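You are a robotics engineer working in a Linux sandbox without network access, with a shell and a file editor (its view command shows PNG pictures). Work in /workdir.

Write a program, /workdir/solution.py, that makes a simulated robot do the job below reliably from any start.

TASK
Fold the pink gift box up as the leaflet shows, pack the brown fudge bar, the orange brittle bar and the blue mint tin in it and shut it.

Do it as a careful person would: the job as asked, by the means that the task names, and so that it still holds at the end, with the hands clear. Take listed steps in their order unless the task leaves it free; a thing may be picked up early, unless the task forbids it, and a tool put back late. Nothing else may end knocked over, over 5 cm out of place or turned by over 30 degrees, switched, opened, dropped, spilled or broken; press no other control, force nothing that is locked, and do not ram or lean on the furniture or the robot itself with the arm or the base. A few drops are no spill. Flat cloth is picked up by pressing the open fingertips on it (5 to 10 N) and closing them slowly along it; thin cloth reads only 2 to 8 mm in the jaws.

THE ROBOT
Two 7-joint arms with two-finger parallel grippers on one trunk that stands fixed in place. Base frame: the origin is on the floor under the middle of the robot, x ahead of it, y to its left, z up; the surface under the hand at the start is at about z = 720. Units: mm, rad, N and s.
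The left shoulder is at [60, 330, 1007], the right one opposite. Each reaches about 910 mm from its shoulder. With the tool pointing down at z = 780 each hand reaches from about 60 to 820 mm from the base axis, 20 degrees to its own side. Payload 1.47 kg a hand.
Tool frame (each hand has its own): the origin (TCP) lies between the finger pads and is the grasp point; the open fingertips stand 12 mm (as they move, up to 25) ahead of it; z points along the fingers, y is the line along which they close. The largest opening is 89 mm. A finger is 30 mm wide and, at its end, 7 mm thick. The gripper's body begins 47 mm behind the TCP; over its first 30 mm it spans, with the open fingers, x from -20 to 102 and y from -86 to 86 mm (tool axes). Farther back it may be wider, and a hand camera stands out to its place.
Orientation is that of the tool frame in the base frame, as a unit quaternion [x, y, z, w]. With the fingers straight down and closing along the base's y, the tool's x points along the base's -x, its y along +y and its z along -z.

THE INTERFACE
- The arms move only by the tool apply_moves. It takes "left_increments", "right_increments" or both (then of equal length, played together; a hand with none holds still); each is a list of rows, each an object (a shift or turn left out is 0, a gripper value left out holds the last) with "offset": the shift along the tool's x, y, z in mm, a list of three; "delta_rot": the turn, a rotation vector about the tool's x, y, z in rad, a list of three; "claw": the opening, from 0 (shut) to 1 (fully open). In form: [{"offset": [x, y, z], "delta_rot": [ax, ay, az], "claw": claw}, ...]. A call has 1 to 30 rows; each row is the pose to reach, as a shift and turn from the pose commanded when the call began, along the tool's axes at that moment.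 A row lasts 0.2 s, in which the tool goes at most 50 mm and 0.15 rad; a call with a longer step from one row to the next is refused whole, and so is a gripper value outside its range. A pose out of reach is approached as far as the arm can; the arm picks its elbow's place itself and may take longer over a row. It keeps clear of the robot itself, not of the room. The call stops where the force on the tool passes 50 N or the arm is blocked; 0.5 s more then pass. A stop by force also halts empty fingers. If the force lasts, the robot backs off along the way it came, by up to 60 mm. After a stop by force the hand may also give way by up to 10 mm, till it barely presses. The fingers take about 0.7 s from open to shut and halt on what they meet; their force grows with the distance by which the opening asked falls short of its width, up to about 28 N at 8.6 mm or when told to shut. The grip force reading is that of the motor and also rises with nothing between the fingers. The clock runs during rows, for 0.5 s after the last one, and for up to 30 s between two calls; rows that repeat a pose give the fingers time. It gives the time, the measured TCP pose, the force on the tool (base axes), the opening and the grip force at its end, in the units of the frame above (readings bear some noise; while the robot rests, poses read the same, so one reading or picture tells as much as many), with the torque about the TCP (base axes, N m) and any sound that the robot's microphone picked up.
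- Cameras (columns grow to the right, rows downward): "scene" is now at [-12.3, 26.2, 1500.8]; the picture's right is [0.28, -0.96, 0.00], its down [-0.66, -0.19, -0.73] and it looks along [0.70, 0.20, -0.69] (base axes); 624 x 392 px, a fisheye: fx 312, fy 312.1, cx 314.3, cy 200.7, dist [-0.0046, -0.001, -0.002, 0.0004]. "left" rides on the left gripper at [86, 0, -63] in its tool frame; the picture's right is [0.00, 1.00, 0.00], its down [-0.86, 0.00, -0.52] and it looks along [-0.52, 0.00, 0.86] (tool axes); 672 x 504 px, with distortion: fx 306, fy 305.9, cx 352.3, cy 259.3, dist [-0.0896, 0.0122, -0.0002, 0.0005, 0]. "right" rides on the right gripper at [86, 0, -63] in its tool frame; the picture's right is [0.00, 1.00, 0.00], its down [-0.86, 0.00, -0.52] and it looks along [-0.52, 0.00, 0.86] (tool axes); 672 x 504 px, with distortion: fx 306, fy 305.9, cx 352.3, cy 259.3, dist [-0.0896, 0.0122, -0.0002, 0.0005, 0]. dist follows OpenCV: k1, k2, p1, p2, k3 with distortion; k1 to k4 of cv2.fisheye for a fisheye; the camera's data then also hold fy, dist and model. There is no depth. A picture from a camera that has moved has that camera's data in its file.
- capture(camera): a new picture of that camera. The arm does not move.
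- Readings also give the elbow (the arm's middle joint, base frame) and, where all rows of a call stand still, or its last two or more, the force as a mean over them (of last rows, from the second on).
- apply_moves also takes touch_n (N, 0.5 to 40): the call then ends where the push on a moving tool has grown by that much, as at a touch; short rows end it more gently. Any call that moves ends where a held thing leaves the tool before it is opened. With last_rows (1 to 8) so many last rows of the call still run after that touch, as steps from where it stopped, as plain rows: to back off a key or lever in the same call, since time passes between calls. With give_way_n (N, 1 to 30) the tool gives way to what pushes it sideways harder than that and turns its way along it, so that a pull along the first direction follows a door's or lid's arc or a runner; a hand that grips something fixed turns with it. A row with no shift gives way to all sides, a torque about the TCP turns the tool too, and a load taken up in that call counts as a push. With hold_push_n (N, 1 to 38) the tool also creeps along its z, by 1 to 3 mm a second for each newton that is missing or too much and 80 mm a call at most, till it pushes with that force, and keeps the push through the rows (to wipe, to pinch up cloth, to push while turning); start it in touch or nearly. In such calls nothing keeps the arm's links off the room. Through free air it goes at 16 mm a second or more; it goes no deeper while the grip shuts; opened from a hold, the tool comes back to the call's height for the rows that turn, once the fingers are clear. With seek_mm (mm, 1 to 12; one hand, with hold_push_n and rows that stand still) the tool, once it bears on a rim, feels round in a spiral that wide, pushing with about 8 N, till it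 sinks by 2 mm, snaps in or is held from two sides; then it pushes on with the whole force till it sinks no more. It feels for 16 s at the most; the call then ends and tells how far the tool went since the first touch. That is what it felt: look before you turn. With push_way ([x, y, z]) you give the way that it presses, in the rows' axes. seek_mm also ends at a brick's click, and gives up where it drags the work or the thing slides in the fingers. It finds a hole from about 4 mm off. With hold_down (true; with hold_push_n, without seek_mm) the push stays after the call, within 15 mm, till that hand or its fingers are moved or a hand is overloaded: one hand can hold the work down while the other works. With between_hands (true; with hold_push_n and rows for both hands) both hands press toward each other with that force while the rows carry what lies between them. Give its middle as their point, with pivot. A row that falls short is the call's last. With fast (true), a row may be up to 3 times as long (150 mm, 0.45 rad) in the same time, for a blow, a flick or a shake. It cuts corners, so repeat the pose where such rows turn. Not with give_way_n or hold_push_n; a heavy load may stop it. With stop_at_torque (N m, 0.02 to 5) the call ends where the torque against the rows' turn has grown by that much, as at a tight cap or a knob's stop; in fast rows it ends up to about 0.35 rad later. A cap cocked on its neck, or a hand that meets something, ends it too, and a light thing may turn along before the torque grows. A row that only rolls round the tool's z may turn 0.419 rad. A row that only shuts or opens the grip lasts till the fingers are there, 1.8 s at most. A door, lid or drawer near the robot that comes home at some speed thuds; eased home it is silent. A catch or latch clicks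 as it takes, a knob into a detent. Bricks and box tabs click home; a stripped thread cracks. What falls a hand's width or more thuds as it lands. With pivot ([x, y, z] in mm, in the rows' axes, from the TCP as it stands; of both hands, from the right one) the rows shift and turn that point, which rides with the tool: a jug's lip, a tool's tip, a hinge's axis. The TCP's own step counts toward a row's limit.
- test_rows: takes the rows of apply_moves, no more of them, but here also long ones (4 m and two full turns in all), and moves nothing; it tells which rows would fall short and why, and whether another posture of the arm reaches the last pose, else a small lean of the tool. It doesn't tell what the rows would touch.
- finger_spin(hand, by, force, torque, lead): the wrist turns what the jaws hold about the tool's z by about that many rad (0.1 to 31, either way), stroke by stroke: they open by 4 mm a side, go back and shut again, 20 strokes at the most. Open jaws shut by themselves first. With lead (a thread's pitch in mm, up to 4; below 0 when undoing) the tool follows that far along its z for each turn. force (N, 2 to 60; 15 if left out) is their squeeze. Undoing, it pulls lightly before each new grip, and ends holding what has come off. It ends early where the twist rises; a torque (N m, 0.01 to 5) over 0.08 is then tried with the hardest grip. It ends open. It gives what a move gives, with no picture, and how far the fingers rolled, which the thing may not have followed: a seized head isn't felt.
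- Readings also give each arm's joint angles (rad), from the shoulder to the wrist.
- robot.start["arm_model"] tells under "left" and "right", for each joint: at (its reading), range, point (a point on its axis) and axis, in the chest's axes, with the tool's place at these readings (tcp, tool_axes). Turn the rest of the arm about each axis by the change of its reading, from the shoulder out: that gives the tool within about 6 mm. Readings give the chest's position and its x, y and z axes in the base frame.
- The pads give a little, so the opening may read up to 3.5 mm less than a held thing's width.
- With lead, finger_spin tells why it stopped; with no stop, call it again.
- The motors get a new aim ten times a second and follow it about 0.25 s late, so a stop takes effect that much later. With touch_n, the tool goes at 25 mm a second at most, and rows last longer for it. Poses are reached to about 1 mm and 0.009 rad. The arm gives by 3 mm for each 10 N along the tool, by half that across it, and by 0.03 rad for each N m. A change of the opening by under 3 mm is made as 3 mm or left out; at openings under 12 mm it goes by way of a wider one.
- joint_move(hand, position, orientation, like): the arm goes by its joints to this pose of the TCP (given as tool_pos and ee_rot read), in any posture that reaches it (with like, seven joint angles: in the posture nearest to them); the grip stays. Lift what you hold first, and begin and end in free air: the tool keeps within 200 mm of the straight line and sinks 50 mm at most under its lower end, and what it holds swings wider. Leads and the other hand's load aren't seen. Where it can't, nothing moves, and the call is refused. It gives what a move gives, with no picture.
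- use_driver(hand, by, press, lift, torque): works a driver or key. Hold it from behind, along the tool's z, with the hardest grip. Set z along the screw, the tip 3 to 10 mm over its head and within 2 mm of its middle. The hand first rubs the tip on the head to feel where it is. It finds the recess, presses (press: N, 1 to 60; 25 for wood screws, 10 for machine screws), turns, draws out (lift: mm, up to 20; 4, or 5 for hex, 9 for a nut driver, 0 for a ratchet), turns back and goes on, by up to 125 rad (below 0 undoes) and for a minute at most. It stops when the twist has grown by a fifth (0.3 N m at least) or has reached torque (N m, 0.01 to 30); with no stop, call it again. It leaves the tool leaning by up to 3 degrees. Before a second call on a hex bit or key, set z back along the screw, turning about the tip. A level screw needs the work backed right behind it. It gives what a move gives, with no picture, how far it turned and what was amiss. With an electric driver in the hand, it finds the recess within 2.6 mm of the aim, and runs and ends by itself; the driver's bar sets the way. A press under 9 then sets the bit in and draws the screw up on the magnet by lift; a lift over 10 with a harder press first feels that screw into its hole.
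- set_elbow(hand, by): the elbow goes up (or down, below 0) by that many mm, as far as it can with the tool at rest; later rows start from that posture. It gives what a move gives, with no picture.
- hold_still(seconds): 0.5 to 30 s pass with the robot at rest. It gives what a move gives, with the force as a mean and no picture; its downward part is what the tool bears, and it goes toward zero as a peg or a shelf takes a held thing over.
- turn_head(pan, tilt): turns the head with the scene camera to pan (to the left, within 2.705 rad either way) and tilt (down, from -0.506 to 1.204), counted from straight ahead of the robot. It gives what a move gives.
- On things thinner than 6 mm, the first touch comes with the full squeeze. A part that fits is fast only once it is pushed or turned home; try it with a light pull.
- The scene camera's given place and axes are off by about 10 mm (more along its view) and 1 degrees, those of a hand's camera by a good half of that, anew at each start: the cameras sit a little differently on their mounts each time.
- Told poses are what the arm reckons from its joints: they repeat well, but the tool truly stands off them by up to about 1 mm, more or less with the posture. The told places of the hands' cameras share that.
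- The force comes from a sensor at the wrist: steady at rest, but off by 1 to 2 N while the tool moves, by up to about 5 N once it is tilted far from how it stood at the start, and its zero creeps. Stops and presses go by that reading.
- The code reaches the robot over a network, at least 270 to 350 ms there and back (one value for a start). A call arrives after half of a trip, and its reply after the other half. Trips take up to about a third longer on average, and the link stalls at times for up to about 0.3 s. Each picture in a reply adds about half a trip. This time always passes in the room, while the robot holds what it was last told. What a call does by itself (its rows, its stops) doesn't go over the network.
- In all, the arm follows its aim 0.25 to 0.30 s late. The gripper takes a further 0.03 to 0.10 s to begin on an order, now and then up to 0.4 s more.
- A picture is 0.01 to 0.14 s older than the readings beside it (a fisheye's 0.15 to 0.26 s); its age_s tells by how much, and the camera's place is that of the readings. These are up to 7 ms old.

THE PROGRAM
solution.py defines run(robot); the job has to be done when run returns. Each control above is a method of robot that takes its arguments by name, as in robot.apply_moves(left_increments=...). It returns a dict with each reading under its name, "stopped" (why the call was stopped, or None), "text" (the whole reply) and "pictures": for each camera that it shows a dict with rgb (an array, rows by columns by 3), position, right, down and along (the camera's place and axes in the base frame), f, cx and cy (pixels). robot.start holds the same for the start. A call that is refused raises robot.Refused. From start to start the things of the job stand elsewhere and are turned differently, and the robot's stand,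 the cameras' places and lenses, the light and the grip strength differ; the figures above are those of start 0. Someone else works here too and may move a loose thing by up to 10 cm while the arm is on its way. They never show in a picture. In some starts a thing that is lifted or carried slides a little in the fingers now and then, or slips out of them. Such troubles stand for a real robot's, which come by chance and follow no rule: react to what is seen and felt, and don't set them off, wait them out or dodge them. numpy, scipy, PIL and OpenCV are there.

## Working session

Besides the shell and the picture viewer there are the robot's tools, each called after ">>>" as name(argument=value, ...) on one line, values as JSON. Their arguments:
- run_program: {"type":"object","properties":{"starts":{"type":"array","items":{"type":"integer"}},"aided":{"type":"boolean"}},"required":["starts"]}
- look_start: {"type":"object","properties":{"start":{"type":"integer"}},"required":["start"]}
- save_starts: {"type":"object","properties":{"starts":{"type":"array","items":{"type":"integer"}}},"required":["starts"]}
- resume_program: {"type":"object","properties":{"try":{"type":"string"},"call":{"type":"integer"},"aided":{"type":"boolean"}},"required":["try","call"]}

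Start 0 reads:
clock: 0.0
left_tool_pos: [457.6, 71.4, 998.4]
left_ee_rot: [-0.003, 1.0, -0.003, -0.001]
left_ft_force: [0.0, 0.0, 0.0]
left_torque: [0.0, 0.0, 0.0]
left_width: 88.7
left_finger_force: 0.1
left_joint angles: [0.429, -0.005, 0.143, 1.957, 0.007, 1.189, -2.564]
left_elbow: [102.9, 302.1, 1299.9]
right_tool_pos: [380.0, -369.6, 1021.1]
right_ee_rot: [0.0, 1.0, 0.0, 0.0]
right_ft_force: [0.0, 0.0, 0.0]
right_torque: [0.0, 0.0, 0.0]
right_width: 88.7
right_finger_force: 0.0
right_joint angles: [-0.983, -0.71, 0.651, 2.358, 0.412, 1.4, 2.608]
right_elbow: [-2.1, -180.0, 1255.8]
chest position: [-0.2, -0.0, 1006.9]
chest axes: [[1.0, -0.0004, 0.0], [0.0004, 1.0, 0.0], [0.0, 0.0, 1.0]]
head pan, tilt: [0.284, 0.759]
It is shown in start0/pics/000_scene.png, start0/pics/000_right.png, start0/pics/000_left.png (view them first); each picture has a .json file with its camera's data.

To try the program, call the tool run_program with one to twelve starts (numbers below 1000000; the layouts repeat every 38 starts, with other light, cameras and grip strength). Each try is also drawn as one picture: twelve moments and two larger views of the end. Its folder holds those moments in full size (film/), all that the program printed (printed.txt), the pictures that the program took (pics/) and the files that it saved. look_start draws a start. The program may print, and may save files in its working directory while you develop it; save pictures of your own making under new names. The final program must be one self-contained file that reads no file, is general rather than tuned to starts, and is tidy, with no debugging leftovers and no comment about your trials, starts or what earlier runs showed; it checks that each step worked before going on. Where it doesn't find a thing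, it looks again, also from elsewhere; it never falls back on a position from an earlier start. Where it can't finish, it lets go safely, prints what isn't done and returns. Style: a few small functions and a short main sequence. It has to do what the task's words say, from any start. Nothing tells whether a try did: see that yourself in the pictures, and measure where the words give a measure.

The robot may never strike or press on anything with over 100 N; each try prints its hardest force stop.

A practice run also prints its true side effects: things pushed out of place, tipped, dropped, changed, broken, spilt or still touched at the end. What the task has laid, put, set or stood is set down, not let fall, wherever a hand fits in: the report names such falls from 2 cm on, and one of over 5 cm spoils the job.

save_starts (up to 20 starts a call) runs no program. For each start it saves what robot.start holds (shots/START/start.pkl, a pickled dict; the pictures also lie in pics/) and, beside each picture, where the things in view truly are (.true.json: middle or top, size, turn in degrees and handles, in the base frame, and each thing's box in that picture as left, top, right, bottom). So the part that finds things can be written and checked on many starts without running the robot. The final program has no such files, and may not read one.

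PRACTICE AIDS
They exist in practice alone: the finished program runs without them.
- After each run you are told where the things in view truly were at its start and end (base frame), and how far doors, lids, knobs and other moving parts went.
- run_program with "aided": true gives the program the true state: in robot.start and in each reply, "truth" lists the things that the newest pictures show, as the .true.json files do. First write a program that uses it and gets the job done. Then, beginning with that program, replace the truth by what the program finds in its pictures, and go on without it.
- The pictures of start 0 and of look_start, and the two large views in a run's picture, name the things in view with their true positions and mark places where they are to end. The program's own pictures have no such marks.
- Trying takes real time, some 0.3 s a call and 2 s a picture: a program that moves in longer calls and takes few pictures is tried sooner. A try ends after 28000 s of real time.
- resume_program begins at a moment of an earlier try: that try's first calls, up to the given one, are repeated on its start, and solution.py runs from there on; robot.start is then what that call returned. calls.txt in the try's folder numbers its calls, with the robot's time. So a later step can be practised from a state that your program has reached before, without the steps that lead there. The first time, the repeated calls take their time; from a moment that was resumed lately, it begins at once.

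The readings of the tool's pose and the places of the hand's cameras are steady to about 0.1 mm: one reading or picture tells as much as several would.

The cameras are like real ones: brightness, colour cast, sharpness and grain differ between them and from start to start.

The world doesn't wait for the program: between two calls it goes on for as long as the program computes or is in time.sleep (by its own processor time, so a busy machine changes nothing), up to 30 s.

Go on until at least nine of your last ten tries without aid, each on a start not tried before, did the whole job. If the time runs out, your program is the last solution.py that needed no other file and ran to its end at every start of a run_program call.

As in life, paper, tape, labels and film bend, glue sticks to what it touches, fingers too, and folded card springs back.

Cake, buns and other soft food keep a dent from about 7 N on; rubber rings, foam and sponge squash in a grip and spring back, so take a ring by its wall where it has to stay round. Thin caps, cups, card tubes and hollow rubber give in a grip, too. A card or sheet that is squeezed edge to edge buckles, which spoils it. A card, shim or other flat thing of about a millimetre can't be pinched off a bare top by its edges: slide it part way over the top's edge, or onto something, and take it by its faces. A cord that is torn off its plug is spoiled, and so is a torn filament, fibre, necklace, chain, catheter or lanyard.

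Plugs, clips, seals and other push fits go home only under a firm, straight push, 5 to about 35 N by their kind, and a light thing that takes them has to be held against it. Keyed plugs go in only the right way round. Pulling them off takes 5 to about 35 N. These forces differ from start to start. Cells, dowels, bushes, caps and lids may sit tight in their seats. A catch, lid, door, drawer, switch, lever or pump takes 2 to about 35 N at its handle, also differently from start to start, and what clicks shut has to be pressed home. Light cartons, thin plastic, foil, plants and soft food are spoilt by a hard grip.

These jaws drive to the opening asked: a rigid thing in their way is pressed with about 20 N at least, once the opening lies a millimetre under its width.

```bash
cd /workdir && ls -laR . | head -50 && cat start0/pics/*.json
```

```text
.:
total 16
drwxr-xr-x  4 agent agent 4096 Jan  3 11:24 .
drwxr-xr-x 22 root  root  4096 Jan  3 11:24 ..
drwxr-xr-x  2 agent agent 4096 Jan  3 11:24 pics
drwxr-xr-x  3 agent agent 4096 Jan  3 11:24 start0

./pics:
total 8
drwxr-xr-x 2 agent agent 4096 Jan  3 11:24 .
drwxr-xr-x 4 agent agent 4096 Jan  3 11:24 ..

./start0:
total 12
drwxr-xr-x 3 agent agent 4096 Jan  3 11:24 .
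drwxr-xr-x 4 agent agent 4096 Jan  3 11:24 ..
drwxr-xr-x 2 agent agent 4096 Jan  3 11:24 pics

./start0/pics:
total 1364
drwxr-xr-x 2 agent agent   4096 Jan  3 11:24 .
drwxr-xr-x 3 agent agent   4096 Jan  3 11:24 ..
-rw-r--r-- 1 agent agent    273 Jan  1  1970 000_left.json
-rw-r--r-- 1 agent agent 506779 Jan  1  1970 000_left.png
-rw-r--r-- 1 agent agent    272 Jan  1  1970 000_right.json
-rw-r--r-- 1 agent agent 503911 Jan  1  1970 000_right.png
-rw-r--r-- 1 agent agent    268 Jan  1  1970 000_scene.json
-rw-r--r-- 1 agent agent 359649 Jan  1  1970 000_scene.png
{"position": [371.3, 70.8, 1060.4], "right": [-0.0069, 1.0, -0.0058], "down": [0.8568, 0.0089, 0.5156], "along": [0.5156, -0.0015, -0.8568], "f": 306.0, "cx": 352.3, "cy": 259.3, "fy": 305.9, "dist": [-0.0896, 0.0122, -0.0002, 0.0005, 0], "model": "radial", "age_s": 0.024}{"position": [293.2, -369.8, 1083.7], "right": [-0.0, 1.0, -0.0004], "down": [0.8566, 0.0002, 0.5161], "along": [0.5161, -0.0002, -0.8566], "f": 306.0, "cx": 352.3, "cy": 259.3, "fy": 305.9, "dist": [-0.0896, 0.0122, -0.0002, 0.0005, 0], "model": "radial", "age_s": 0.029}{"position": [-12.3, 26.2, 1500.8], "right": [0.2798, -0.96, 0.0], "down": [-0.6608, -0.1926, -0.7254], "along": [0.6964, 0.203, -0.6883], "f": 312.0, "cx": 314.3, "cy": 200.7, "fy": 312.1, "dist": [-0.0046, -0.001, -0.002, 0.0004], "model": "fisheye", "age_s": 0.174}
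```

View /workdir/start0/pics/000_scene.png

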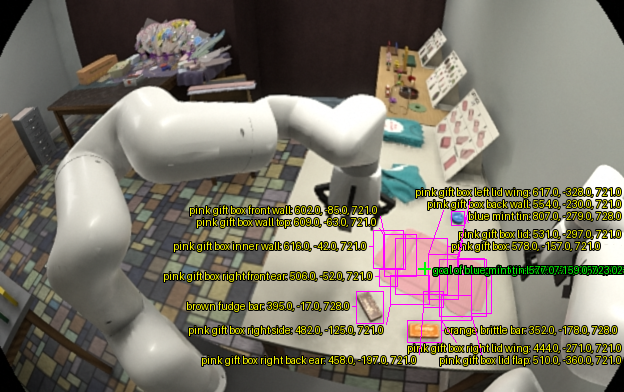

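View /workdir/start0/pics/000_left.png

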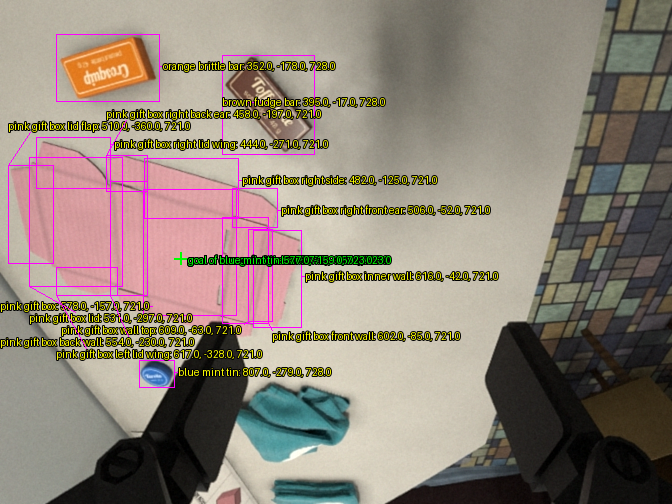

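View /workdir/start0/pics/000_right.png

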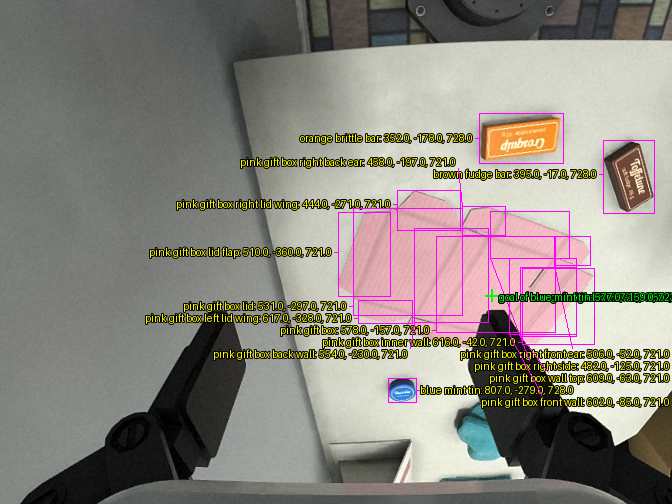

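>>> save_starts(starts=[0,1,2,3,4,5,6,7,8,9,10,11,12,13,14,15,16,17,18,19])

```text
shots/0: start.pkl, pics/000_scene.true.json, pics/000_right.true.json, pics/000_left.true.json
shots/1: start.pkl, pics/000_scene.true.json, pics/000_right.true.json, pics/000_left.true.json
shots/2: start.pkl, pics/000_scene.true.json, pics/000_right.true.json, pics/000_left.true.json
shots/3: start.pkl, pics/000_scene.true.json, pics/000_right.true.json, pics/000_left.true.json
shots/4: start.pkl, pics/000_scene.true.json, pics/000_right.true.json, pics/000_left.true.json
shots/5: start.pkl, pics/000_scene.true.json, pics/000_right.true.json, pics/000_left.true.json
shots/6: start.pkl, pics/000_scene.true.json, pics/000_right.true.json, pics/000_left.true.json
shots/7: start.pkl, pics/000_scene.true.json, pics/000_right.true.json, pics/000_left.true.json
shots/8: start.pkl, pics/000_scene.true.json, pics/000_right.true.json, pics/000_left.true.json
shots/9: start.pkl, pics/000_scene.true.json, pics/000_right.true.json, pics/000_left.true.json
shots/10: start.pkl, pics/000_scene.true.json, pics/000_right.true.json, pics/000_left.true.json
shots/11: start.pkl, pics/000_scene.true.json, pics/000_right.true.json, pics/000_left.true.json
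shots/12: start.pkl, pics/000_scene.true.json, pics/000_right.true.json, pics/000_left.true.json
shots/13: start.pkl, pics/000_scene.true.json, pics/000_right.true.json, pics/000_left.true.json
shots/14: start.pkl, pics/000_scene.true.json, pics/000_right.true.json, pics/000_left.true.json
shots/15: start.pkl, pics/000_scene.true.json, pics/000_right.true.json, pics/000_left.true.json
shots/16: start.pkl, pics/000_scene.true.json, pics/000_right.true.json, pics/000_left.true.json
shots/17: start.pkl, pics/000_scene.true.json, pics/000_right.true.json, pics/000_left.true.json
shots/18: start.pkl, pics/000_scene.true.json, pics/000_right.true.json, pics/000_left.true.json
shots/19: start.pkl, pics/000_scene.true.json, pics/000_right.true.json, pics/000_left.true.json
```

```bash
cd /workdir && ls shots shots/0 shots/0/pics; cat shots/0/pics/000_scene.true.json; nproc; free -g; python3 --version; python3 -c "import cv2, scipy, numpy; print(cv2.__version__, scipy.__version__, numpy.__version__)"; pip list 2>/dev/null
```

```text
shots:
0
1
10
11
12
13
14
15
16
17
18
19
2
3
4
5
6
7
8
9

shots/0:
pics
start.pkl

shots/0/pics:
000_left.json
000_left.png
000_left.true.json
000_right.json
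000_right.png
000_right.true.json
000_scene.json
000_scene.png
000_scene.true.json
{"time_s": 0.0, "things": [{"name": "pink gift box", "centre": [578.0, -157.0, 721.0], "size": [163.0, 113.0, 3.0], "yaw": 162.0, "tilt": 0, "foot_top_z": [720.0, 723.0], "box": [395, 238, 447, 294]}, {"name": "brown fudge bar", "centre": [395.0, -17.0, 728.0], "size": [85.0, 38.0, 16.0], "yaw": 39.0, "tilt": 0, "foot_top_z": [720.0, 736.0], "box": [356, 291, 383, 323]}, {"name": "pink gift box inside", "top": [577.0, -159.0, 723.0], "size": [136.0, 76.0], "yaw": 162.0}, {"name": "orange brittle bar", "centre": [352.0, -178.0, 728.0], "size": [85.0, 38.0, 16.0], "yaw": -81.0, "tilt": 0, "foot_top_z": [720.0, 736.0], "box": [407, 320, 441, 342]}, {"name": "blue mint tin", "centre": [807.0, -279.0, 728.0], "size": [52.0, 52.0, 16.0], "yaw": 98.0, "tilt": 0, "foot_top_z": [720.0, 736.0], "box": [451, 211, 464, 225]}, {"name": "pink gift box right front ear", "centre": [506.0, -52.0, 721.0], "handles": [[516.0, -36.0, 721.0]], "moves": "turns", "axis": [0.95, -0.32, 0.0], "pivot": [498.0, -75.0, 721.0], "now": -0.0, "shut_open": [90.0, 0.0], "box": [379, 269, 397, 286]}, {"name": "pink gift box right lid wing", "centre": [444.0, -271.0, 721.0], "handles": [[433.0, -276.0, 721.0]], "moves": "turns", "axis": [0.32, 0.95, 0.0], "pivot": [458.0, -273.0, 721.0], "now": 0.0, "shut_open": [90.0, 0.0], "box": [441, 295, 471, 320]}, {"name": "pink gift box lid flap", "centre": [510.0, -360.0, 721.0], "handles": [[508.0, -368.0, 721.0]], "moves": "turns", "axis": [-0.95, 0.32, 0.0], "pivot": [515.0, -346.0, 721.0], "now": 0.0, "shut_open": [90.0, 0.0], "box": [471, 273, 491, 313]}, {"name": "pink gift box inner wall", "centre": [616.0, -42.0, 721.0], "handles": [[620.0, -31.0, 721.0]], "moves": "turns",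 "axis": [0.95, -0.32, 0.0], "pivot": [610.0, -60.0, 721.0], "now": 0.0, "shut_open": [90.0, 0.0], "box": [373, 230, 403, 268]}, {"name": "pink gift box right side", "centre": [482.0, -125.0, 721.0], "moves": "turns", "axis": [0.32, 0.95, 0.0], "pivot": [500.0, -132.0, 721.0], "now": -0.0, "shut_open": [90.0, 0.0], "box": [390, 275, 429, 304]}, {"name": "pink gift box lid", "centre": [531.0, -297.0, 721.0], "moves": "turns", "axis": [-0.95, 0.32, 0.0], "pivot": [548.0, -248.0, 721.0], "now": 0.0, "shut_open": [90.0, 0.0], "box": [439, 259, 486, 316]}, {"name": "pink gift box wall top", "centre": [609.0, -63.0, 721.0], "moves": "turns", "axis": [0.95, -0.32, 0.0], "pivot": [608.0, -67.0, 721.0], "now": -0.0, "shut_open": [90.0, 0.0], "box": [383, 234, 405, 269]}, {"name": "pink gift box front wall", "centre": [602.0, -85.0, 721.0], "moves": "turns", "axis": [0.95, -0.32, 0.0], "pivot": [596.0, -104.0, 721.0], "now": -0.0, "shut_open": [90.0, 0.0], "box": [384, 234, 416, 276]}, {"name": "pink gift box right back ear", "centre": [458.0, -197.0, 721.0], "handles": [[457.0, -214.0, 721.0]], "moves": "turns", "axis": [-0.95, 0.32, 0.0], "pivot": [464.0, -176.0, 721.0], "now": 0.0, "shut_open": [90.0, 0.0], "box": [423, 291, 443, 307]}, {"name": "pink gift box back wall", "centre": [554.0, -230.0, 721.0], "moves": "turns", "axis": [-0.95, 0.32, 0.0], "pivot": [560.0, -211.0, 721.0], "now": 0.0, "shut_open": [90.0, 0.0], "box": [428, 254, 458, 299]}, {"name": "pink gift box left lid wing", "centre": [617.0, -328.0, 721.0], "handles": [[623.0, -339.0, 721.0]], "moves": "turns", "axis": [-0.32, -0.95, 0.0], "pivot": [604.0, -322.0, 721.0], "now": 0.0, "shut_open": [90.0, 0.0], "box": [457, 258, 484, 274]}]}2
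               total        used        free      shared  buff/cache   available
Mem:               3           0           3           0           0           3
Swap:              0           0           0
Python 3.13.15
4.12.0 1.16.1 2.3.5
```

>>> save_starts(starts=[20,21,22,23,24,25,26,27,28,29,30,31,32,33,34,35,36,37])

```text
shots/20: start.pkl, pics/000_scene.true.json, pics/000_right.true.json, pics/000_left.true.json
shots/21: start.pkl, pics/000_scene.true.json, pics/000_right.true.json, pics/000_left.true.json
shots/22: start.pkl, pics/000_scene.true.json, pics/000_right.true.json, pics/000_left.true.json
shots/23: start.pkl, pics/000_scene.true.json, pics/000_right.true.json, pics/000_left.true.json
shots/24: start.pkl, pics/000_scene.true.json, pics/000_right.true.json, pics/000_left.true.json
shots/25: start.pkl, pics/000_scene.true.json, pics/000_right.true.json, pics/000_left.true.json
shots/26: start.pkl, pics/000_scene.true.json, pics/000_right.true.json, pics/000_left.true.json
shots/27: start.pkl, pics/000_scene.true.json, pics/000_right.true.json, pics/000_left.true.json
shots/28: start.pkl, pics/000_scene.true.json, pics/000_right.true.json, pics/000_left.true.json
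shots/29: start.pkl, pics/000_scene.true.json, pics/000_right.true.json, pics/000_left.true.json
shots/30: start.pkl, pics/000_scene.true.json, pics/000_right.true.json, pics/000_left.true.json
shots/31: start.pkl, pics/000_scene.true.json, pics/000_right.true.json, pics/000_left.true.json
shots/32: start.pkl, pics/000_scene.true.json, pics/000_right.true.json, pics/000_left.true.json
shots/33: start.pkl, pics/000_scene.true.json, pics/000_right.true.json, pics/000_left.true.json
shots/34: start.pkl, pics/000_scene.true.json, pics/000_right.true.json, pics/000_left.true.json
shots/35: start.pkl, pics/000_scene.true.json, pics/000_right.true.json, pics/000_left.true.json
shots/36: start.pkl, pics/000_scene.true.json, pics/000_right.true.json, pics/000_left.true.json
shots/37: start.pkl, pics/000_scene.true.json, pics/000_right.true.json, pics/000_left.true.json
```

```bash
cd /workdir && cat > show.py <<'E'
import json,glob,sys
for s in range(38):
    T={}
    for f in sorted(glob.glob(f'shots/{s}/pics/*.true.json')):
        for t in json.load(open(f))['things']: T[t['name']]=t
    o=[]
    for n in T:
        if n in ('pink gift box',) or not n.startswith('pink'):
            t=T[n]; o.append(f"{n[:9]} {t.get('centre')} {t.get('size')} {t['yaw']}")
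    print(s,' | '.join(sorted(o,reverse=True)))
E
python3 show.py; python3 - <<'E'
import pickle
s=pickle.load(open('/workdir/shots/0/start.pkl','rb'))
for k,v in s.items():
    if k=='pictures': print({c:{a:(b.shape if a=='rgb' else b) for a,b in d.items()} for c,d in v.items()})
    else: print(k,v)
E
```

```text
0 pink gift [578.0, -157.0, 721.0] [163.0, 113.0, 3.0] 162.0 | orange br [352.0, -178.0, 728.0] [85.0, 38.0, 16.0] -81.0 | brown fud [395.0, -17.0, 728.0] [85.0, 38.0, 16.0] 39.0 | blue mint [807.0, -279.0, 728.0] [52.0, 52.0, 16.0] 98.0
1 pink gift [567.0, -147.0, 721.0] [163.0, 113.0, 3.0] -163.0 | orange br [360.0, -276.0, 728.0] [85.0, 38.0, 16.0] -175.0 | brown fud [399.0, -33.0, 728.0] [85.0, 38.0, 16.0] 148.0 | blue mint [816.0, -320.0, 728.0] [52.0, 52.0, 16.0] -125.0
2 pink gift [508.0, -210.0, 721.0] [163.0, 113.0, 3.0] -53.0 | orange br [309.0, -195.0, 728.0] [85.0, 38.0, 16.0] 133.0 | brown fud [355.0, 10.0, 728.0] [85.0, 38.0, 16.0] -108.0 | blue mint [717.0, -335.0, 728.0] [52.0, 52.0, 16.0] 149.0
3 pink gift [604.0, -110.0, 721.0] [163.0, 113.0, 3.0] 132.0 | orange br [328.0, -175.0, 728.0] [85.0, 38.0, 16.0] 127.0 | brown fud [419.0, 67.0, 728.0] [85.0, 38.0, 16.0] -34.0 | blue mint [739.0, -332.0, 728.0] [52.0, 52.0, 16.0] -68.0
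4 pink gift [653.0, -289.0, 721.0] [163.0, 113.0, 3.0] 169.0 | orange br [396.0, -107.0, 728.0] [85.0, 38.0, 16.0] 90.0 | brown fud [417.0, 113.0, 728.0] [85.0, 38.0, 16.0] 117.0 | blue mint [820.0, -249.0, 728.0] [52.0, 52.0, 16.0] 99.0
5 pink gift [646.0, -85.0, 721.0] [163.0, 113.0, 3.0] 131.0 | orange br [355.0, -175.0, 728.0] [85.0, 38.0, 16.0] 106.0 | brown fud [362.0, 25.0, 728.0] [85.0, 38.0, 16.0] 74.0 | blue mint [734.0, -267.0, 728.0] [52.0, 52.0, 16.0] -145.0
6 pink gift [534.0, -152.0, 721.0] [163.0, 113.0, 3.0] -158.0 | orange br [354.0, 132.0, 728.0] [85.0, 38.0, 16.0] -30.0 | brown fud [309.0, -142.0, 728.0] [85.0, 38.0, 16.0] 179.0 | blue mint [736.0, -186.0, 728.0] [52.0, 52.0, 16.0] 14.0
7 pink gift [588.0, -177.0, 721.0] [163.0, 113.0, 3.0] -20.0 | orange br [429.0, -113.0, 728.0] [85.0, 38.0, 16.0] -99.0 | brown fud [539.0, 102.0, 728.0] [85.0, 38.0, 16.0] -35.0 | blue mint [828.0, -302.0, 728.0] [52.0, 52.0, 16.0] 103.0
8 pink gift [586.0, -113.0, 721.0] [163.0, 113.0, 3.0] 176.0 | orange br [379.0, -127.0, 728.0] [85.0, 38.0, 16.0] -49.0 | brown fud [752.0, -69.0, 728.0] [85.0, 38.0, 16.0] -85.0 | blue mint [739.0, -198.0, 728.0] [52.0, 52.0, 16.0] 13.0
9 pink gift [500.0, 13.0, 721.0] [163.0, 113.0, 3.0] -45.0 | orange br [380.0, -190.0, 728.0] [85.0, 38.0, 16.0] -156.0 | brown fud [540.0, -174.0, 728.0] [85.0, 38.0, 16.0] 5.0 | blue mint [710.0, -198.0, 728.0] [52.0, 52.0, 16.0] 148.0
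10 pink gift [486.0, -234.0, 721.0] [163.0, 113.0, 3.0] 120.0 | orange br [370.0, 9.0, 728.0] [85.0, 38.0, 16.0] 119.0 | brown fud [619.0, -64.0, 728.0] [85.0, 38.0, 16.0] 44.0 | blue mint [732.0, -433.0, 728.0] [52.0, 52.0, 16.0] 131.0
11 pink gift [546.0, -45.0, 721.0] [163.0, 113.0, 3.0] -70.0 | orange br [478.0, -265.0, 728.0] [85.0, 38.0, 16.0] -134.0 | brown fud [334.0, 90.0, 728.0] [85.0, 38.0, 16.0] -5.0 | blue mint [780.0, -295.0, 728.0] [52.0, 52.0, 16.0] -140.0
12 pink gift [521.0, -462.0, 721.0] [163.0, 113.0, 3.0] 98.0 | orange br [552.0, -232.0, 728.0] [85.0, 38.0, 16.0] -12.0 | brown fud [380.0, -94.0, 728.0] [85.0, 38.0, 16.0] 92.0 | blue mint [753.0, -226.0, 728.0] [52.0, 52.0, 16.0] -95.0
13 pink gift [606.0, -169.0, 721.0] [163.0, 113.0, 3.0] 168.0 | orange br [397.0, -97.0, 728.0] [85.0, 38.0, 16.0] 143.0 | brown fud [419.0, 103.0, 728.0] [85.0, 38.0, 16.0] 79.0 | blue mint [750.0, -332.0, 728.0] [52.0, 52.0, 16.0] 137.0
14 pink gift [628.0, -44.0, 721.0] [163.0, 113.0, 3.0] -10.0 | orange br [398.0, -178.0, 728.0] [85.0, 38.0, 16.0] -155.0 | brown fud [498.0, 121.0, 728.0] [85.0, 38.0, 16.0] -98.0 | blue mint [829.0, -191.0, 728.0] [52.0, 52.0, 16.0] 130.0
15 pink gift [565.0, -152.0, 721.0] [163.0, 113.0, 3.0] 175.0 | orange br [344.0, -222.0, 728.0] [85.0, 38.0, 16.0] -148.0 | brown fud [388.0, -27.0, 728.0] [85.0, 38.0, 16.0] 60.0 | blue mint [742.0, -363.0, 728.0] [52.0, 52.0, 16.0] -96.0
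16 pink gift [594.0, -157.0, 721.0] [163.0, 113.0, 3.0] -43.0 | orange br [464.0, -336.0, 728.0] [85.0, 38.0, 16.0] -144.0 | brown fud [364.0, -71.0, 728.0] [85.0, 38.0, 16.0] 168.0 | blue mint [838.0, -364.0, 728.0] [52.0, 52.0, 16.0] 149.0
17 pink gift [515.0, -160.0, 721.0] [163.0, 113.0, 3.0] -152.0 | orange br [329.0, -216.0, 728.0] [85.0, 38.0, 16.0] -104.0 | brown fud [375.0, 29.0, 728.0] [85.0, 38.0, 16.0] 23.0 | blue mint [803.0, -320.0, 728.0] [52.0, 52.0, 16.0] -122.0
18 pink gift [589.0, -183.0, 721.0] [163.0, 113.0, 3.0] -63.0 | orange br [349.0, -293.0, 728.0] [85.0, 38.0, 16.0] 157.0 | brown fud [343.0, -92.0, 728.0] [85.0, 38.0, 16.0] -174.0 | blue mint [812.0, -408.0, 728.0] [52.0, 52.0, 16.0] 35.0
19 pink gift [536.0, -222.0, 721.0] [163.0, 113.0, 3.0] 102.0 | orange br [338.0, -106.0, 728.0] [85.0, 38.0, 16.0] -96.0 | brown fud [444.0, -30.0, 728.0] [85.0, 38.0, 16.0] 102.0 | blue mint [850.0, -127.0, 728.0] [52.0, 52.0, 16.0] -87.0
20 pink gift [545.0, -60.0, 721.0] [163.0, 113.0, 3.0] -74.0 | orange br [364.0, -164.0, 728.0] [85.0, 38.0, 16.0] 152.0 | brown fud [330.0, -61.0, 728.0] [85.0, 38.0, 16.0] 132.0 | blue mint [537.0, -293.0, 728.0] [52.0, 52.0, 16.0] 22.0
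21 pink gift [594.0, -158.0, 722.0] [163.0, 113.0, 3.0] -115.0 | orange br [290.0, -163.0, 728.0] [85.0, 38.0, 16.0] 80.0 | brown fud [262.0, 70.0, 728.0] [85.0, 38.0, 16.0] 83.0 | blue mint [630.0, -381.0, 728.0] [52.0, 52.0, 16.0] 168.0
22 pink gift [618.0, -228.0, 721.0] [163.0, 113.0, 3.0] -36.0 | orange br [417.0, -52.0, 728.0] [85.0, 38.0, 16.0] 126.0 | brown fud [482.0, 109.0, 728.0] [85.0, 38.0, 16.0] -54.0 | blue mint [768.0, -396.0, 728.0] [52.0, 52.0, 16.0] -120.0
23 pink gift [507.0, -195.0, 721.0] [163.0, 113.0, 3.0] -45.0 | orange br [296.0, -8.0, 728.0] [85.0, 38.0, 16.0] 98.0 | brown fud [425.0, 52.0, 728.0] [85.0, 38.0, 16.0] -169.0 | blue mint [695.0, -443.0, 728.0] [52.0, 52.0, 16.0] -31.0
24 pink gift [647.0, 259.0, 721.0] [163.0, 113.0, 3.0] 26.0 | orange br [565.0, -5.0, 728.0] [85.0, 38.0, 16.0] 38.0 | brown fud [418.0, 158.0, 728.0] [85.0, 38.0, 16.0] 13.0 | blue mint [822.0, 20.0, 728.0] [52.0, 52.0, 16.0] 161.0
25 pink gift [506.0, -73.0, 721.0] [163.0, 113.0, 3.0] 39.0 | orange br [456.0, -262.0, 728.0] [85.0, 38.0, 16.0] -98.0 | brown fud [315.0, -75.0, 728.0] [85.0, 38.0, 16.0] -168.0 | blue mint [830.0, -199.0, 728.0] [52.0, 52.0, 16.0] -49.0
26 pink gift [537.0, -226.0, 721.0] [163.0, 113.0, 3.0] -89.0 | orange br [390.0, -347.0, 728.0] [85.0, 38.0, 16.0] -56.0 | brown fud [451.0, 111.0, 728.0] [85.0, 38.0, 16.0] 57.0 | blue mint [735.0, -403.0, 728.0] [52.0, 52.0, 16.0] -77.0
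27 pink gift [528.0, -295.0, 721.0] [163.0, 113.0, 3.0] -6.0 | orange br [442.0, -9.0, 728.0] [85.0, 38.0, 16.0] 63.0 | brown fud [364.0, -129.0, 728.0] [85.0, 38.0, 16.0] -119.0 | blue mint [709.0, -194.0, 728.0] [52.0, 52.0, 16.0] -14.0
28 pink gift [530.0, -164.0, 721.0] [163.0, 113.0, 3.0] -29.0 | orange br [345.0, -356.0, 728.0] [85.0, 38.0, 16.0] -106.0 | brown fud [285.0, -105.0, 728.0] [85.0, 38.0, 16.0] 62.0 | blue mint [668.0, -275.0, 728.0] [52.0, 52.0, 16.0] 89.0
29 pink gift [552.0, -246.0, 721.0] [163.0, 113.0, 3.0] -50.0 | orange br [351.0, -233.0, 728.0] [85.0, 38.0, 16.0] 47.0 | brown fud [440.0, 80.0, 728.0] [85.0, 38.0, 16.0] 12.0 | blue mint [766.0, -289.0, 728.0] [52.0, 52.0, 16.0] 174.0
30 pink gift [518.0, -189.0, 721.0] [163.0, 113.0, 3.0] 93.0 | orange br [376.0, 84.0, 728.0] [85.0, 38.0, 16.0] -26.0 | brown fud [374.0, -1.0, 728.0] [85.0, 38.0, 16.0] 174.0 | blue mint [848.0, -133.0, 728.0] [52.0, 52.0, 16.0] -86.0
31 pink gift [539.0, -9.0, 721.0] [163.0, 113.0, 3.0] -31.0 | orange br [343.0, -20.0, 728.0] [85.0, 38.0, 16.0] 133.0 | brown fud [339.0, -250.0, 728.0] [85.0, 38.0, 16.0] 128.0 | blue mint [853.0, -360.0, 728.0] [52.0, 52.0, 16.0] -132.0
32 pink gift [626.0, -96.0, 721.0] [163.0, 113.0, 3.0] -176.0 | orange br [351.0, -347.0, 728.0] [85.0, 38.0, 16.0] -12.0 | brown fud [355.0, -79.0, 728.0] [85.0, 38.0, 16.0] -38.0 | blue mint [789.0, -421.0, 728.0] [52.0, 52.0, 16.0] -147.0
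33 pink gift [532.0, -515.0, 721.0] [163.0, 113.0, 3.0] -37.0 | orange br [324.0, -433.0, 728.0] [85.0, 38.0, 16.0] 172.0 | brown fud [334.0, -277.0, 728.0] [85.0, 38.0, 16.0] 3.0 | blue mint [734.0, -469.0, 728.0] [52.0, 52.0, 16.0] 101.0
34 pink gift [603.0, 43.0, 721.0] [163.0, 113.0, 3.0] 1.0 | orange br [417.0, -177.0, 728.0] [85.0, 38.0, 16.0] 66.0 | brown fud [372.0, 67.0, 728.0] [85.0, 38.0, 16.0] -7.0 | blue mint [778.0, -258.0, 728.0] [52.0, 52.0, 16.0] 65.0
35 pink gift [562.0, -52.0, 721.0] [163.0, 113.0, 3.0] 108.0 | orange br [291.0, -133.0, 728.0] [85.0, 38.0, 16.0] -175.0 | brown fud [335.0, -3.0, 728.0] [85.0, 38.0, 16.0] 72.0 | blue mint [754.0, -129.0, 728.0] [52.0, 52.0, 16.0] 100.0
36 pink gift [539.0, 19.0, 721.0] [163.0, 113.0, 3.0] -108.0 | orange br [337.0, 15.0, 728.0] [85.0, 38.0, 16.0] -116.0 | brown fud [375.0, 187.0, 728.0] [85.0, 38.0, 16.0] 133.0 | blue mint [662.0, -295.0, 728.0] [52.0, 52.0, 16.0] 61.0
37 pink gift [591.0, -105.0, 721.0] [163.0, 113.0, 3.0] 126.0 | orange br [317.0, -62.0, 728.0] [85.0, 38.0, 16.0] 44.0 | brown fud [306.0, 111.0, 728.0] [85.0, 38.0, 16.0] -142.0 | blue mint [816.0, -301.0, 728.0] [52.0, 52.0, 16.0] -71.0
stopped None
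text clock: 0.0
left_tool_pos: [457.6, 71.4, 998.4]
left_ee_rot: [-0.003, 1.0, -0.003, -0.001]
left_ft_force: [0.0, 0.0, 0.0]
left_torque: [0.0, 0.0, 0.0]
left_width: 88.7
left_finger_force: 0.1
left_joint angles: [0.429, -0.005, 0.143, 1.957, 0.007, 1.189, -2.564]
left_elbow: [102.9, 302.1, 1299.9]
right_tool_pos: [380.0, -369.6, 1021.1]
right_ee_rot: [0.0, 1.0, 0.0, 0.0]
right_ft_force: [0.0, 0.0, 0.0]
right_torque: [0.0, 0.0, 0.0]
right_width: 88.7
right_finger_force: 0.0
right_joint angles: [-0.983, -0.71, 0.651, 2.358, 0.412, 1.4, 2.608]
right_elbow: [-2.1, -180.0, 1255.8]
chest position: [-0.2, -0.0, 1006.9]
chest axes: [[1.0, -0.0004, 0.0], [0.0004, 1.0, 0.0], [0.0, 0.0, 1.0]]
head pan, tilt: [0.284, 0.759]
clock 0.0
left_tool_pos [457.6, 71.4, 998.4]
left_ee_rot [-0.003, 1.0, -0.003, -0.001]
left_ft_force [0.0, 0.0, 0.0]
left_torque [0.0, 0.0, 0.0]
left_width 88.7
left_finger_force 0.1
left_joint angles [0.429, -0.005, 0.143, 1.957, 0.007, 1.189, -2.564]
left_elbow [102.9, 302.1, 1299.9]
right_tool_pos [380.0, -369.6, 1021.1]
right_ee_rot [0.0, 1.0, 0.0, 0.0]
right_ft_force [0.0, 0.0, 0.0]
right_torque [0.0, 0.0, 0.0]
right_width 88.7
right_finger_force 0.0
right_joint angles [-0.983, -0.71, 0.651, 2.358, 0.412, 1.4, 2.608]
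right_elbow [-2.1, -180.0, 1255.8]
chest position [-0.2, -0.0, 1006.9]
chest axes [[1.0, -0.0004, 0.0], [0.0004, 1.0, 0.0], [0.0, 0.0, 1.0]]
head pan, tilt [0.284, 0.759]
{'scene': {'position': array([ -12.3,   26.2, 1500.8]), 'right': array([ 0.2798, -0.96  ,  0.    ]), 'down': array([-0.6608, -0.1926, -0.7254]), 'along': array([ 0.6964,  0.203 , -0.6883]), 'f': 312.0, 'cx': 314.3, 'cy': 200.7, 'fy': 312.1, 'dist': array([-0.0046, -0.001 , -0.002 ,  0.0004]), 'model': 'fisheye', 'age_s': 0.174, 'rgb': (392, 624, 3)}, 'right': {'position': array([ 293.2, -369.8, 1083.7]), 'right': array([-0.e+00,  1.e+00, -4.e-04]), 'down': array([8.566e-01, 2.000e-04, 5.161e-01]), 'along': array([ 5.161e-01, -2.000e-04, -8.566e-01]), 'f': 306.0, 'cx': 352.3, 'cy': 259.3, 'fy': 305.9, 'dist': array([-0.0896,  0.0122, -0.0002,  0.0005,  0.    ]), 'model': 'radial', 'age_s': 0.029, 'rgb': (504, 672, 3)}, 'left': {'position': array([ 371.3,   70.8, 1060.4]), 'right': array([-0.0069,  1.    , -0.0058]), 'down': array([0.8568, 0.0089, 0.5156]), 'along': array([ 0.5156, -0.0015, -0.8568]), 'f': 306.0, 'cx': 352.3, 'cy': 259.3, 'fy': 305.9, 'dist': array([-0.0896,  0.0122, -0.0002,  0.0005,  0.    ]), 'model': 'radial', 'age_s': 0.024, 'rgb': (504, 672, 3)}}
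arm_model {'left': {'at': [0.42987, -0.00489, 0.14382, 1.95634, 0.00628, 1.18839, -2.56371], 'range': [[-3.05433, 3.05433], [-2.02458, 2.05949], [-3.05433, 3.05433], [-0.05236, 3.15905], [-3.05433, 3.05433], [-1.65806, 3.10669], [-3.05433, 3.05433]], 'point': [[60.0, 330.0, 0.0], [60.0, 330.0, 0.0], [58.7, 330.6, 293.0], [102.8, 302.1, 293.3], [394.1, 113.9, 238.0], [394.1, 113.9, 238.0], [457.9, 72.3, 141.1]], 'axis': [[0.0, 0.0, -1.0], [0.4167, 0.909, 0.0], [0.0045, -0.002, -1.0], [0.5427, 0.8399, 0.0007], [-0.7799, 0.5037, 0.3715], [0.5408, 0.8412, -0.0051], [0.0012, 0.0052, 1.0]], 'slides': [False, False, False, False, False, False, False], 'tcp': [457.7, 71.5, -8.7], 'tool_axes': [[-1.0, -0.0066, 0.0012], [-0.0066, 1.0, -0.0052], [-0.0012, -0.0052, -1.0]]}, 'right': {'at': [-0.98262, -0.71, 0.65101, 2.35811, 0.4126, 1.39906, 2.60822], 'range': [[-3.05433, 3.05433], [-2.02458, 2.05949], [-3.05433, 3.05433], [-0.05236, 3.15905], [-3.05433, 3.05433], [-1.65806, 3.10669], [-3.05433, 3.05433]], 'point': [[60.0, -330.0, 0.0], [60.0, -330.0, 0.0], [-46.0, -171.1, 222.2], [-1.9, -179.8, 249.4], [314.9, -330.8, 260.7], [314.9, -330.8, 260.7], [380.3, -369.5, 163.7]], 'axis': [[0.0, 0.0, 1.0], [0.8319, 0.5549, 0.0], [-0.3617, 0.5423, 0.7583], [0.4068, 0.8237, -0.395], [0.8483, -0.5011, -0.1712], [0.5086, 0.861, 0.0], [-0.0003, 0.0002, -1.0]], 'slides': [False, False, False, False, False, False, False], 'tcp': [380.2, -369.4, 13.9], 'tool_axes': [[-1.0, 0.0001, 0.0003], [0.0001, 1.0, 0.0002], [-0.0003, 0.0002, -1.0]]}}
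```

```bash
cd /workdir && python3 - <<'E'
import cv2,numpy as np
for k in range(2):
    ims=[cv2.imread(f'shots/{s}/pics/000_scene.png') for s in range(k*12,k*12+12)]
    rows=[np.hstack(ims[i*3:i*3+3]) for i in range(4)]
    cv2.imwrite(f'pics/m{k}.png',np.vstack(rows))
E
python3 - <<'E'
import json,glob
T={}
for s in (0,2,12):
  T={}
  for f in sorted(glob.glob(f'/workdir/shots/{s}/pics/*.true.json')):
    for t in json.load(open(f))['things']: T[t['name']]=t
  for n,t in sorted(T.items()): print({k:v for k,v in t.items() if k not in('box',)})
  print()
E
```

```text
{'name': 'blue mint tin', 'centre': [807.0, -279.0, 728.0], 'size': [52.0, 52.0, 16.0], 'yaw': 98.0, 'tilt': 0, 'foot_top_z': [720.0, 736.0]}
{'name': 'brown fudge bar', 'centre': [395.0, -17.0, 728.0], 'size': [85.0, 38.0, 16.0], 'yaw': 39.0, 'tilt': 0, 'foot_top_z': [720.0, 736.0]}
{'name': 'orange brittle bar', 'centre': [352.0, -178.0, 728.0], 'size': [85.0, 38.0, 16.0], 'yaw': -81.0, 'tilt': 0, 'foot_top_z': [720.0, 736.0]}
{'name': 'pink gift box', 'centre': [578.0, -157.0, 721.0], 'size': [163.0, 113.0, 3.0], 'yaw': 162.0, 'tilt': 0, 'foot_top_z': [720.0, 723.0]}
{'name': 'pink gift box back wall', 'centre': [554.0, -230.0, 721.0], 'moves': 'turns', 'axis': [-0.95, 0.32, 0.0], 'pivot': [560.0, -211.0, 721.0], 'now': 0.0, 'shut_open': [90.0, 0.0]}
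{'name': 'pink gift box front wall', 'centre': [602.0, -85.0, 721.0], 'moves': 'turns', 'axis': [0.95, -0.32, 0.0], 'pivot': [596.0, -104.0, 721.0], 'now': -0.0, 'shut_open': [90.0, 0.0]}
{'name': 'pink gift box inner wall', 'centre': [616.0, -42.0, 721.0], 'handles': [[620.0, -31.0, 721.0]], 'moves': 'turns', 'axis': [0.95, -0.32, 0.0], 'pivot': [610.0, -60.0, 721.0], 'now': 0.0, 'shut_open': [90.0, 0.0]}
{'name': 'pink gift box inside', 'top': [577.0, -159.0, 723.0], 'size': [136.0, 76.0], 'yaw': 162.0}
{'name': 'pink gift box left lid wing', 'centre': [617.0, -328.0, 721.0], 'handles': [[623.0, -339.0, 721.0]], 'moves': 'turns', 'axis': [-0.32, -0.95, 0.0], 'pivot': [604.0, -322.0, 721.0], 'now': 0.0, 'shut_open': [90.0, 0.0]}
{'name': 'pink gift box lid', 'centre': [531.0, -297.0, 721.0], 'moves': 'turns', 'axis': [-0.95, 0.32, 0.0], 'pivot': [548.0, -248.0, 721.0], 'now': 0.0, 'shut_open': [90.0, 0.0]}
{'name': 'pink gift box lid flap', 'centre': [510.0, -360.0, 721.0], 'handles': [[508.0, -368.0, 721.0]], 'moves': 'turns', 'axis': [-0.95, 0.32, 0.0], 'pivot': [515.0, -346.0, 721.0], 'now': 0.0, 'shut_open': [90.0, 0.0]}
{'name': 'pink gift box right back ear', 'centre': [458.0, -197.0, 721.0], 'handles': [[457.0, -214.0, 721.0]], 'moves': 'turns', 'axis': [-0.95, 0.32, 0.0], 'pivot': [464.0, -176.0, 721.0], 'now': 0.0, 'shut_open': [90.0, 0.0]}
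{'name': 'pink gift box right front ear', 'centre': [506.0, -52.0, 721.0], 'handles': [[516.0, -36.0, 721.0]], 'moves': 'turns', 'axis': [0.95, -0.32, 0.0], 'pivot': [498.0, -75.0, 721.0], 'now': -0.0, 'shut_open': [90.0, 0.0]}
{'name': 'pink gift box right lid wing', 'centre': [444.0, -271.0, 721.0], 'handles': [[433.0, -276.0, 721.0]], 'moves': 'turns', 'axis': [0.32, 0.95, 0.0], 'pivot': [458.0, -273.0, 721.0], 'now': 0.0, 'shut_open': [90.0, 0.0]}
{'name': 'pink gift box right side', 'centre': [482.0, -125.0, 721.0], 'moves': 'turns', 'axis': [0.32, 0.95, 0.0], 'pivot': [500.0, -132.0, 721.0], 'now': -0.0, 'shut_open': [90.0, 0.0]}
{'name': 'pink gift box wall top', 'centre': [609.0, -63.0, 721.0], 'moves': 'turns', 'axis': [0.95, -0.32, 0.0], 'pivot': [608.0, -67.0, 721.0], 'now': -0.0, 'shut_open': [90.0, 0.0]}

{'name': 'blue mint tin', 'centre': [717.0, -335.0, 728.0], 'size': [52.0, 52.0, 16.0], 'yaw': 149.0, 'tilt': 0, 'foot_top_z': [720.0, 736.0]}
{'name': 'brown fudge bar', 'centre': [355.0, 10.0, 728.0], 'size': [85.0, 38.0, 16.0], 'yaw': -108.0, 'tilt': 0, 'foot_top_z': [720.0, 736.0]}
{'name': 'orange brittle bar', 'centre': [309.0, -195.0, 728.0], 'size': [85.0, 38.0, 16.0], 'yaw': 133.0, 'tilt': 0, 'foot_top_z': [720.0, 736.0]}
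{'name': 'pink gift box', 'centre': [508.0, -210.0, 721.0], 'size': [163.0, 113.0, 3.0], 'yaw': -53.0, 'tilt': 0, 'foot_top_z': [720.0, 723.0]}
{'name': 'pink gift box back wall', 'centre': [570.0, -165.0, 721.0], 'moves': 'turns', 'axis': [0.6, -0.8, 0.0], 'pivot': [554.0, -176.0, 721.0], 'now': 0.0, 'shut_open': [90.0, 0.0]}
{'name': 'pink gift box front wall', 'centre': [447.0, -255.0, 721.0], 'moves': 'turns', 'axis': [-0.6, 0.8, 0.0], 'pivot': [463.0, -244.0, 721.0], 'now': -0.0, 'shut_open': [90.0, 0.0]}
{'name': 'pink gift box inner wall', 'centre': [411.0, -282.0, 721.0], 'handles': [[402.0, -289.0, 721.0]], 'moves': 'turns', 'axis': [-0.6, 0.8, 0.0], 'pivot': [426.0, -271.0, 721.0], 'now': 0.0, 'shut_open': [90.0, 0.0]}
{'name': 'pink gift box inside', 'top': [510.0, -209.0, 723.0], 'size': [136.0, 76.0], 'yaw': -53.0}
{'name': 'pink gift box left back ear', 'centre': [509.0, -84.0, 721.0], 'handles': [[527.0, -81.0, 721.0]], 'moves': 'turns', 'axis': [0.6, -0.8, 0.0], 'pivot': [490.0, -97.0, 721.0], 'now': 0.0, 'shut_open': [90.0, 0.0]}
{'name': 'pink gift box left front ear', 'centre': [386.0, -175.0, 721.0], 'handles': [[376.0, -192.0, 721.0]], 'moves': 'turns', 'axis': [-0.6, 0.8, 0.0], 'pivot': [405.0, -160.0, 721.0], 'now': -0.0, 'shut_open': [90.0, 0.0]}
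{'name': 'pink gift box left lid wing', 'centre': [574.0, -48.0, 721.0], 'handles': [[576.0, -35.0, 721.0]], 'moves': 'turns', 'axis': [0.8, 0.6, 0.0], 'pivot': [581.0, -60.0, 721.0], 'now': 0.0, 'shut_open': [90.0, 0.0]}
{'name': 'pink gift box left side', 'centre': [448.0, -129.0, 721.0], 'moves': 'turns', 'axis': [0.8, 0.6, 0.0], 'pivot': [460.0, -145.0, 721.0], 'now': -0.0, 'shut_open': [90.0, 0.0]}
{'name': 'pink gift box lid', 'centre': [627.0, -122.0, 721.0], 'moves': 'turns', 'axis': [0.6, -0.8, 0.0], 'pivot': [585.0, -153.0, 721.0], 'now': 0.0, 'shut_open': [90.0, 0.0]}
{'name': 'pink gift box lid flap', 'centre': [680.0, -83.0, 721.0], 'handles': [[686.0, -78.0, 721.0]], 'moves': 'turns', 'axis': [0.6, -0.8, 0.0], 'pivot': [668.0, -92.0, 721.0], 'now': 0.0, 'shut_open': [90.0, 0.0]}
{'name': 'pink gift box right front ear', 'centre': [506.0, -337.0, 721.0], 'handles': [[489.0, -345.0, 721.0]], 'moves': 'turns', 'axis': [-0.6, 0.8, 0.0], 'pivot': [526.0, -323.0, 721.0], 'now': -0.0, 'shut_open': [90.0, 0.0]}
{'name': 'pink gift box wall top', 'centre': [429.0, -269.0, 721.0], 'moves': 'turns', 'axis': [-0.6, 0.8, 0.0], 'pivot': [431.0, -267.0, 721.0], 'now': -0.0, 'shut_open': [90.0, 0.0]}

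{'name': 'blue mint tin', 'centre': [753.0, -226.0, 728.0], 'size': [52.0, 52.0, 16.0], 'yaw': -95.0, 'tilt': 0, 'foot_top_z': [720.0, 736.0]}
{'name': 'brown fudge bar', 'centre': [380.0, -94.0, 728.0], 'size': [85.0, 38.0, 16.0], 'yaw': 92.0, 'tilt': 0, 'foot_top_z': [720.0, 736.0]}
{'name': 'orange brittle bar', 'centre': [552.0, -232.0, 728.0], 'size': [85.0, 38.0, 16.0], 'yaw': -12.0, 'tilt': 0, 'foot_top_z': [720.0, 736.0]}
{'name': 'pink gift box', 'centre': [521.0, -462.0, 721.0], 'size': [163.0, 113.0, 3.0], 'yaw': 98.0, 'tilt': 0, 'foot_top_z': [720.0, 723.0]}
{'name': 'pink gift box back wall', 'centre': [446.0, -473.0, 721.0], 'moves': 'turns', 'axis': [-0.14, 0.99, 0.0], 'pivot': [465.0, -470.0, 721.0], 'now': 0.0, 'shut_open': [90.0, 0.0]}
{'name': 'pink gift box front wall', 'centre': [597.0, -452.0, 721.0], 'moves': 'turns', 'axis': [0.14, -0.99, 0.0], 'pivot': [578.0, -455.0, 721.0], 'now': -0.0, 'shut_open': [90.0, 0.0]}
{'name': 'pink gift box inside', 'top': [520.0, -463.0, 723.0], 'size': [136.0, 76.0], 'yaw': 98.0}
{'name': 'pink gift box left back ear', 'centre': [460.0, -572.0, 721.0], 'handles': [[443.0, -567.0, 721.0]], 'moves': 'turns', 'axis': [-0.14, 0.99, 0.0], 'pivot': [483.0, -570.0, 721.0], 'now': 0.0, 'shut_open': [90.0, 0.0]}
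{'name': 'pink gift box left lid wing', 'centre': [386.0, -573.0, 721.0], 'handles': [[378.0, -583.0, 721.0]], 'moves': 'turns', 'axis': [-0.99, -0.14, 0.0], 'pivot': [386.0, -559.0, 721.0], 'now': 0.0, 'shut_open': [90.0, 0.0]}
{'name': 'pink gift box left side', 'centre': [535.0, -563.0, 721.0], 'moves': 'turns', 'axis': [-0.99, -0.14, 0.0], 'pivot': [532.0, -543.0, 721.0], 'now': -0.0, 'shut_open': [90.0, 0.0]}
{'name': 'pink gift box lid', 'centre': [376.0, -482.0, 721.0], 'moves': 'turns', 'axis': [-0.14, 0.99, 0.0], 'pivot': [427.0, -475.0, 721.0], 'now': 0.0, 'shut_open': [90.0, 0.0]}
{'name': 'pink gift box lid flap', 'centre': [310.0, -491.0, 721.0], 'handles': [[302.0, -492.0, 721.0]], 'moves': 'turns', 'axis': [-0.14, 0.99, 0.0], 'pivot': [325.0, -489.0, 721.0], 'now': 0.0, 'shut_open': [90.0, 0.0]}
{'name': 'pink gift box right back ear', 'centre': [433.0, -373.0, 721.0], 'handles': [[417.0, -379.0, 721.0]], 'moves': 'turns', 'axis': [-0.14, 0.99, 0.0], 'pivot': [455.0, -369.0, 721.0], 'now': 0.0, 'shut_open': [90.0, 0.0]}
{'name': 'pink gift box right lid wing', 'centre': [361.0, -392.0, 721.0], 'handles': [[351.0, -385.0, 721.0]], 'moves': 'turns', 'axis': [0.99, 0.14, 0.0], 'pivot': [365.0, -406.0, 721.0], 'now': 0.0, 'shut_open': [90.0, 0.0]}
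{'name': 'pink gift box right side', 'centre': [508.0, -362.0, 721.0], 'moves': 'turns', 'axis': [0.99, 0.14, 0.0], 'pivot': [510.0, -382.0, 721.0], 'now': -0.0, 'shut_open': [90.0, 0.0]}
{'name': 'pink gift box wall top', 'centre': [620.0, -449.0, 721.0], 'moves': 'turns', 'axis': [0.14, -0.99, 0.0], 'pivot': [616.0, -449.0, 721.0], 'now': -0.0, 'shut_open': [90.0, 0.0]}
```

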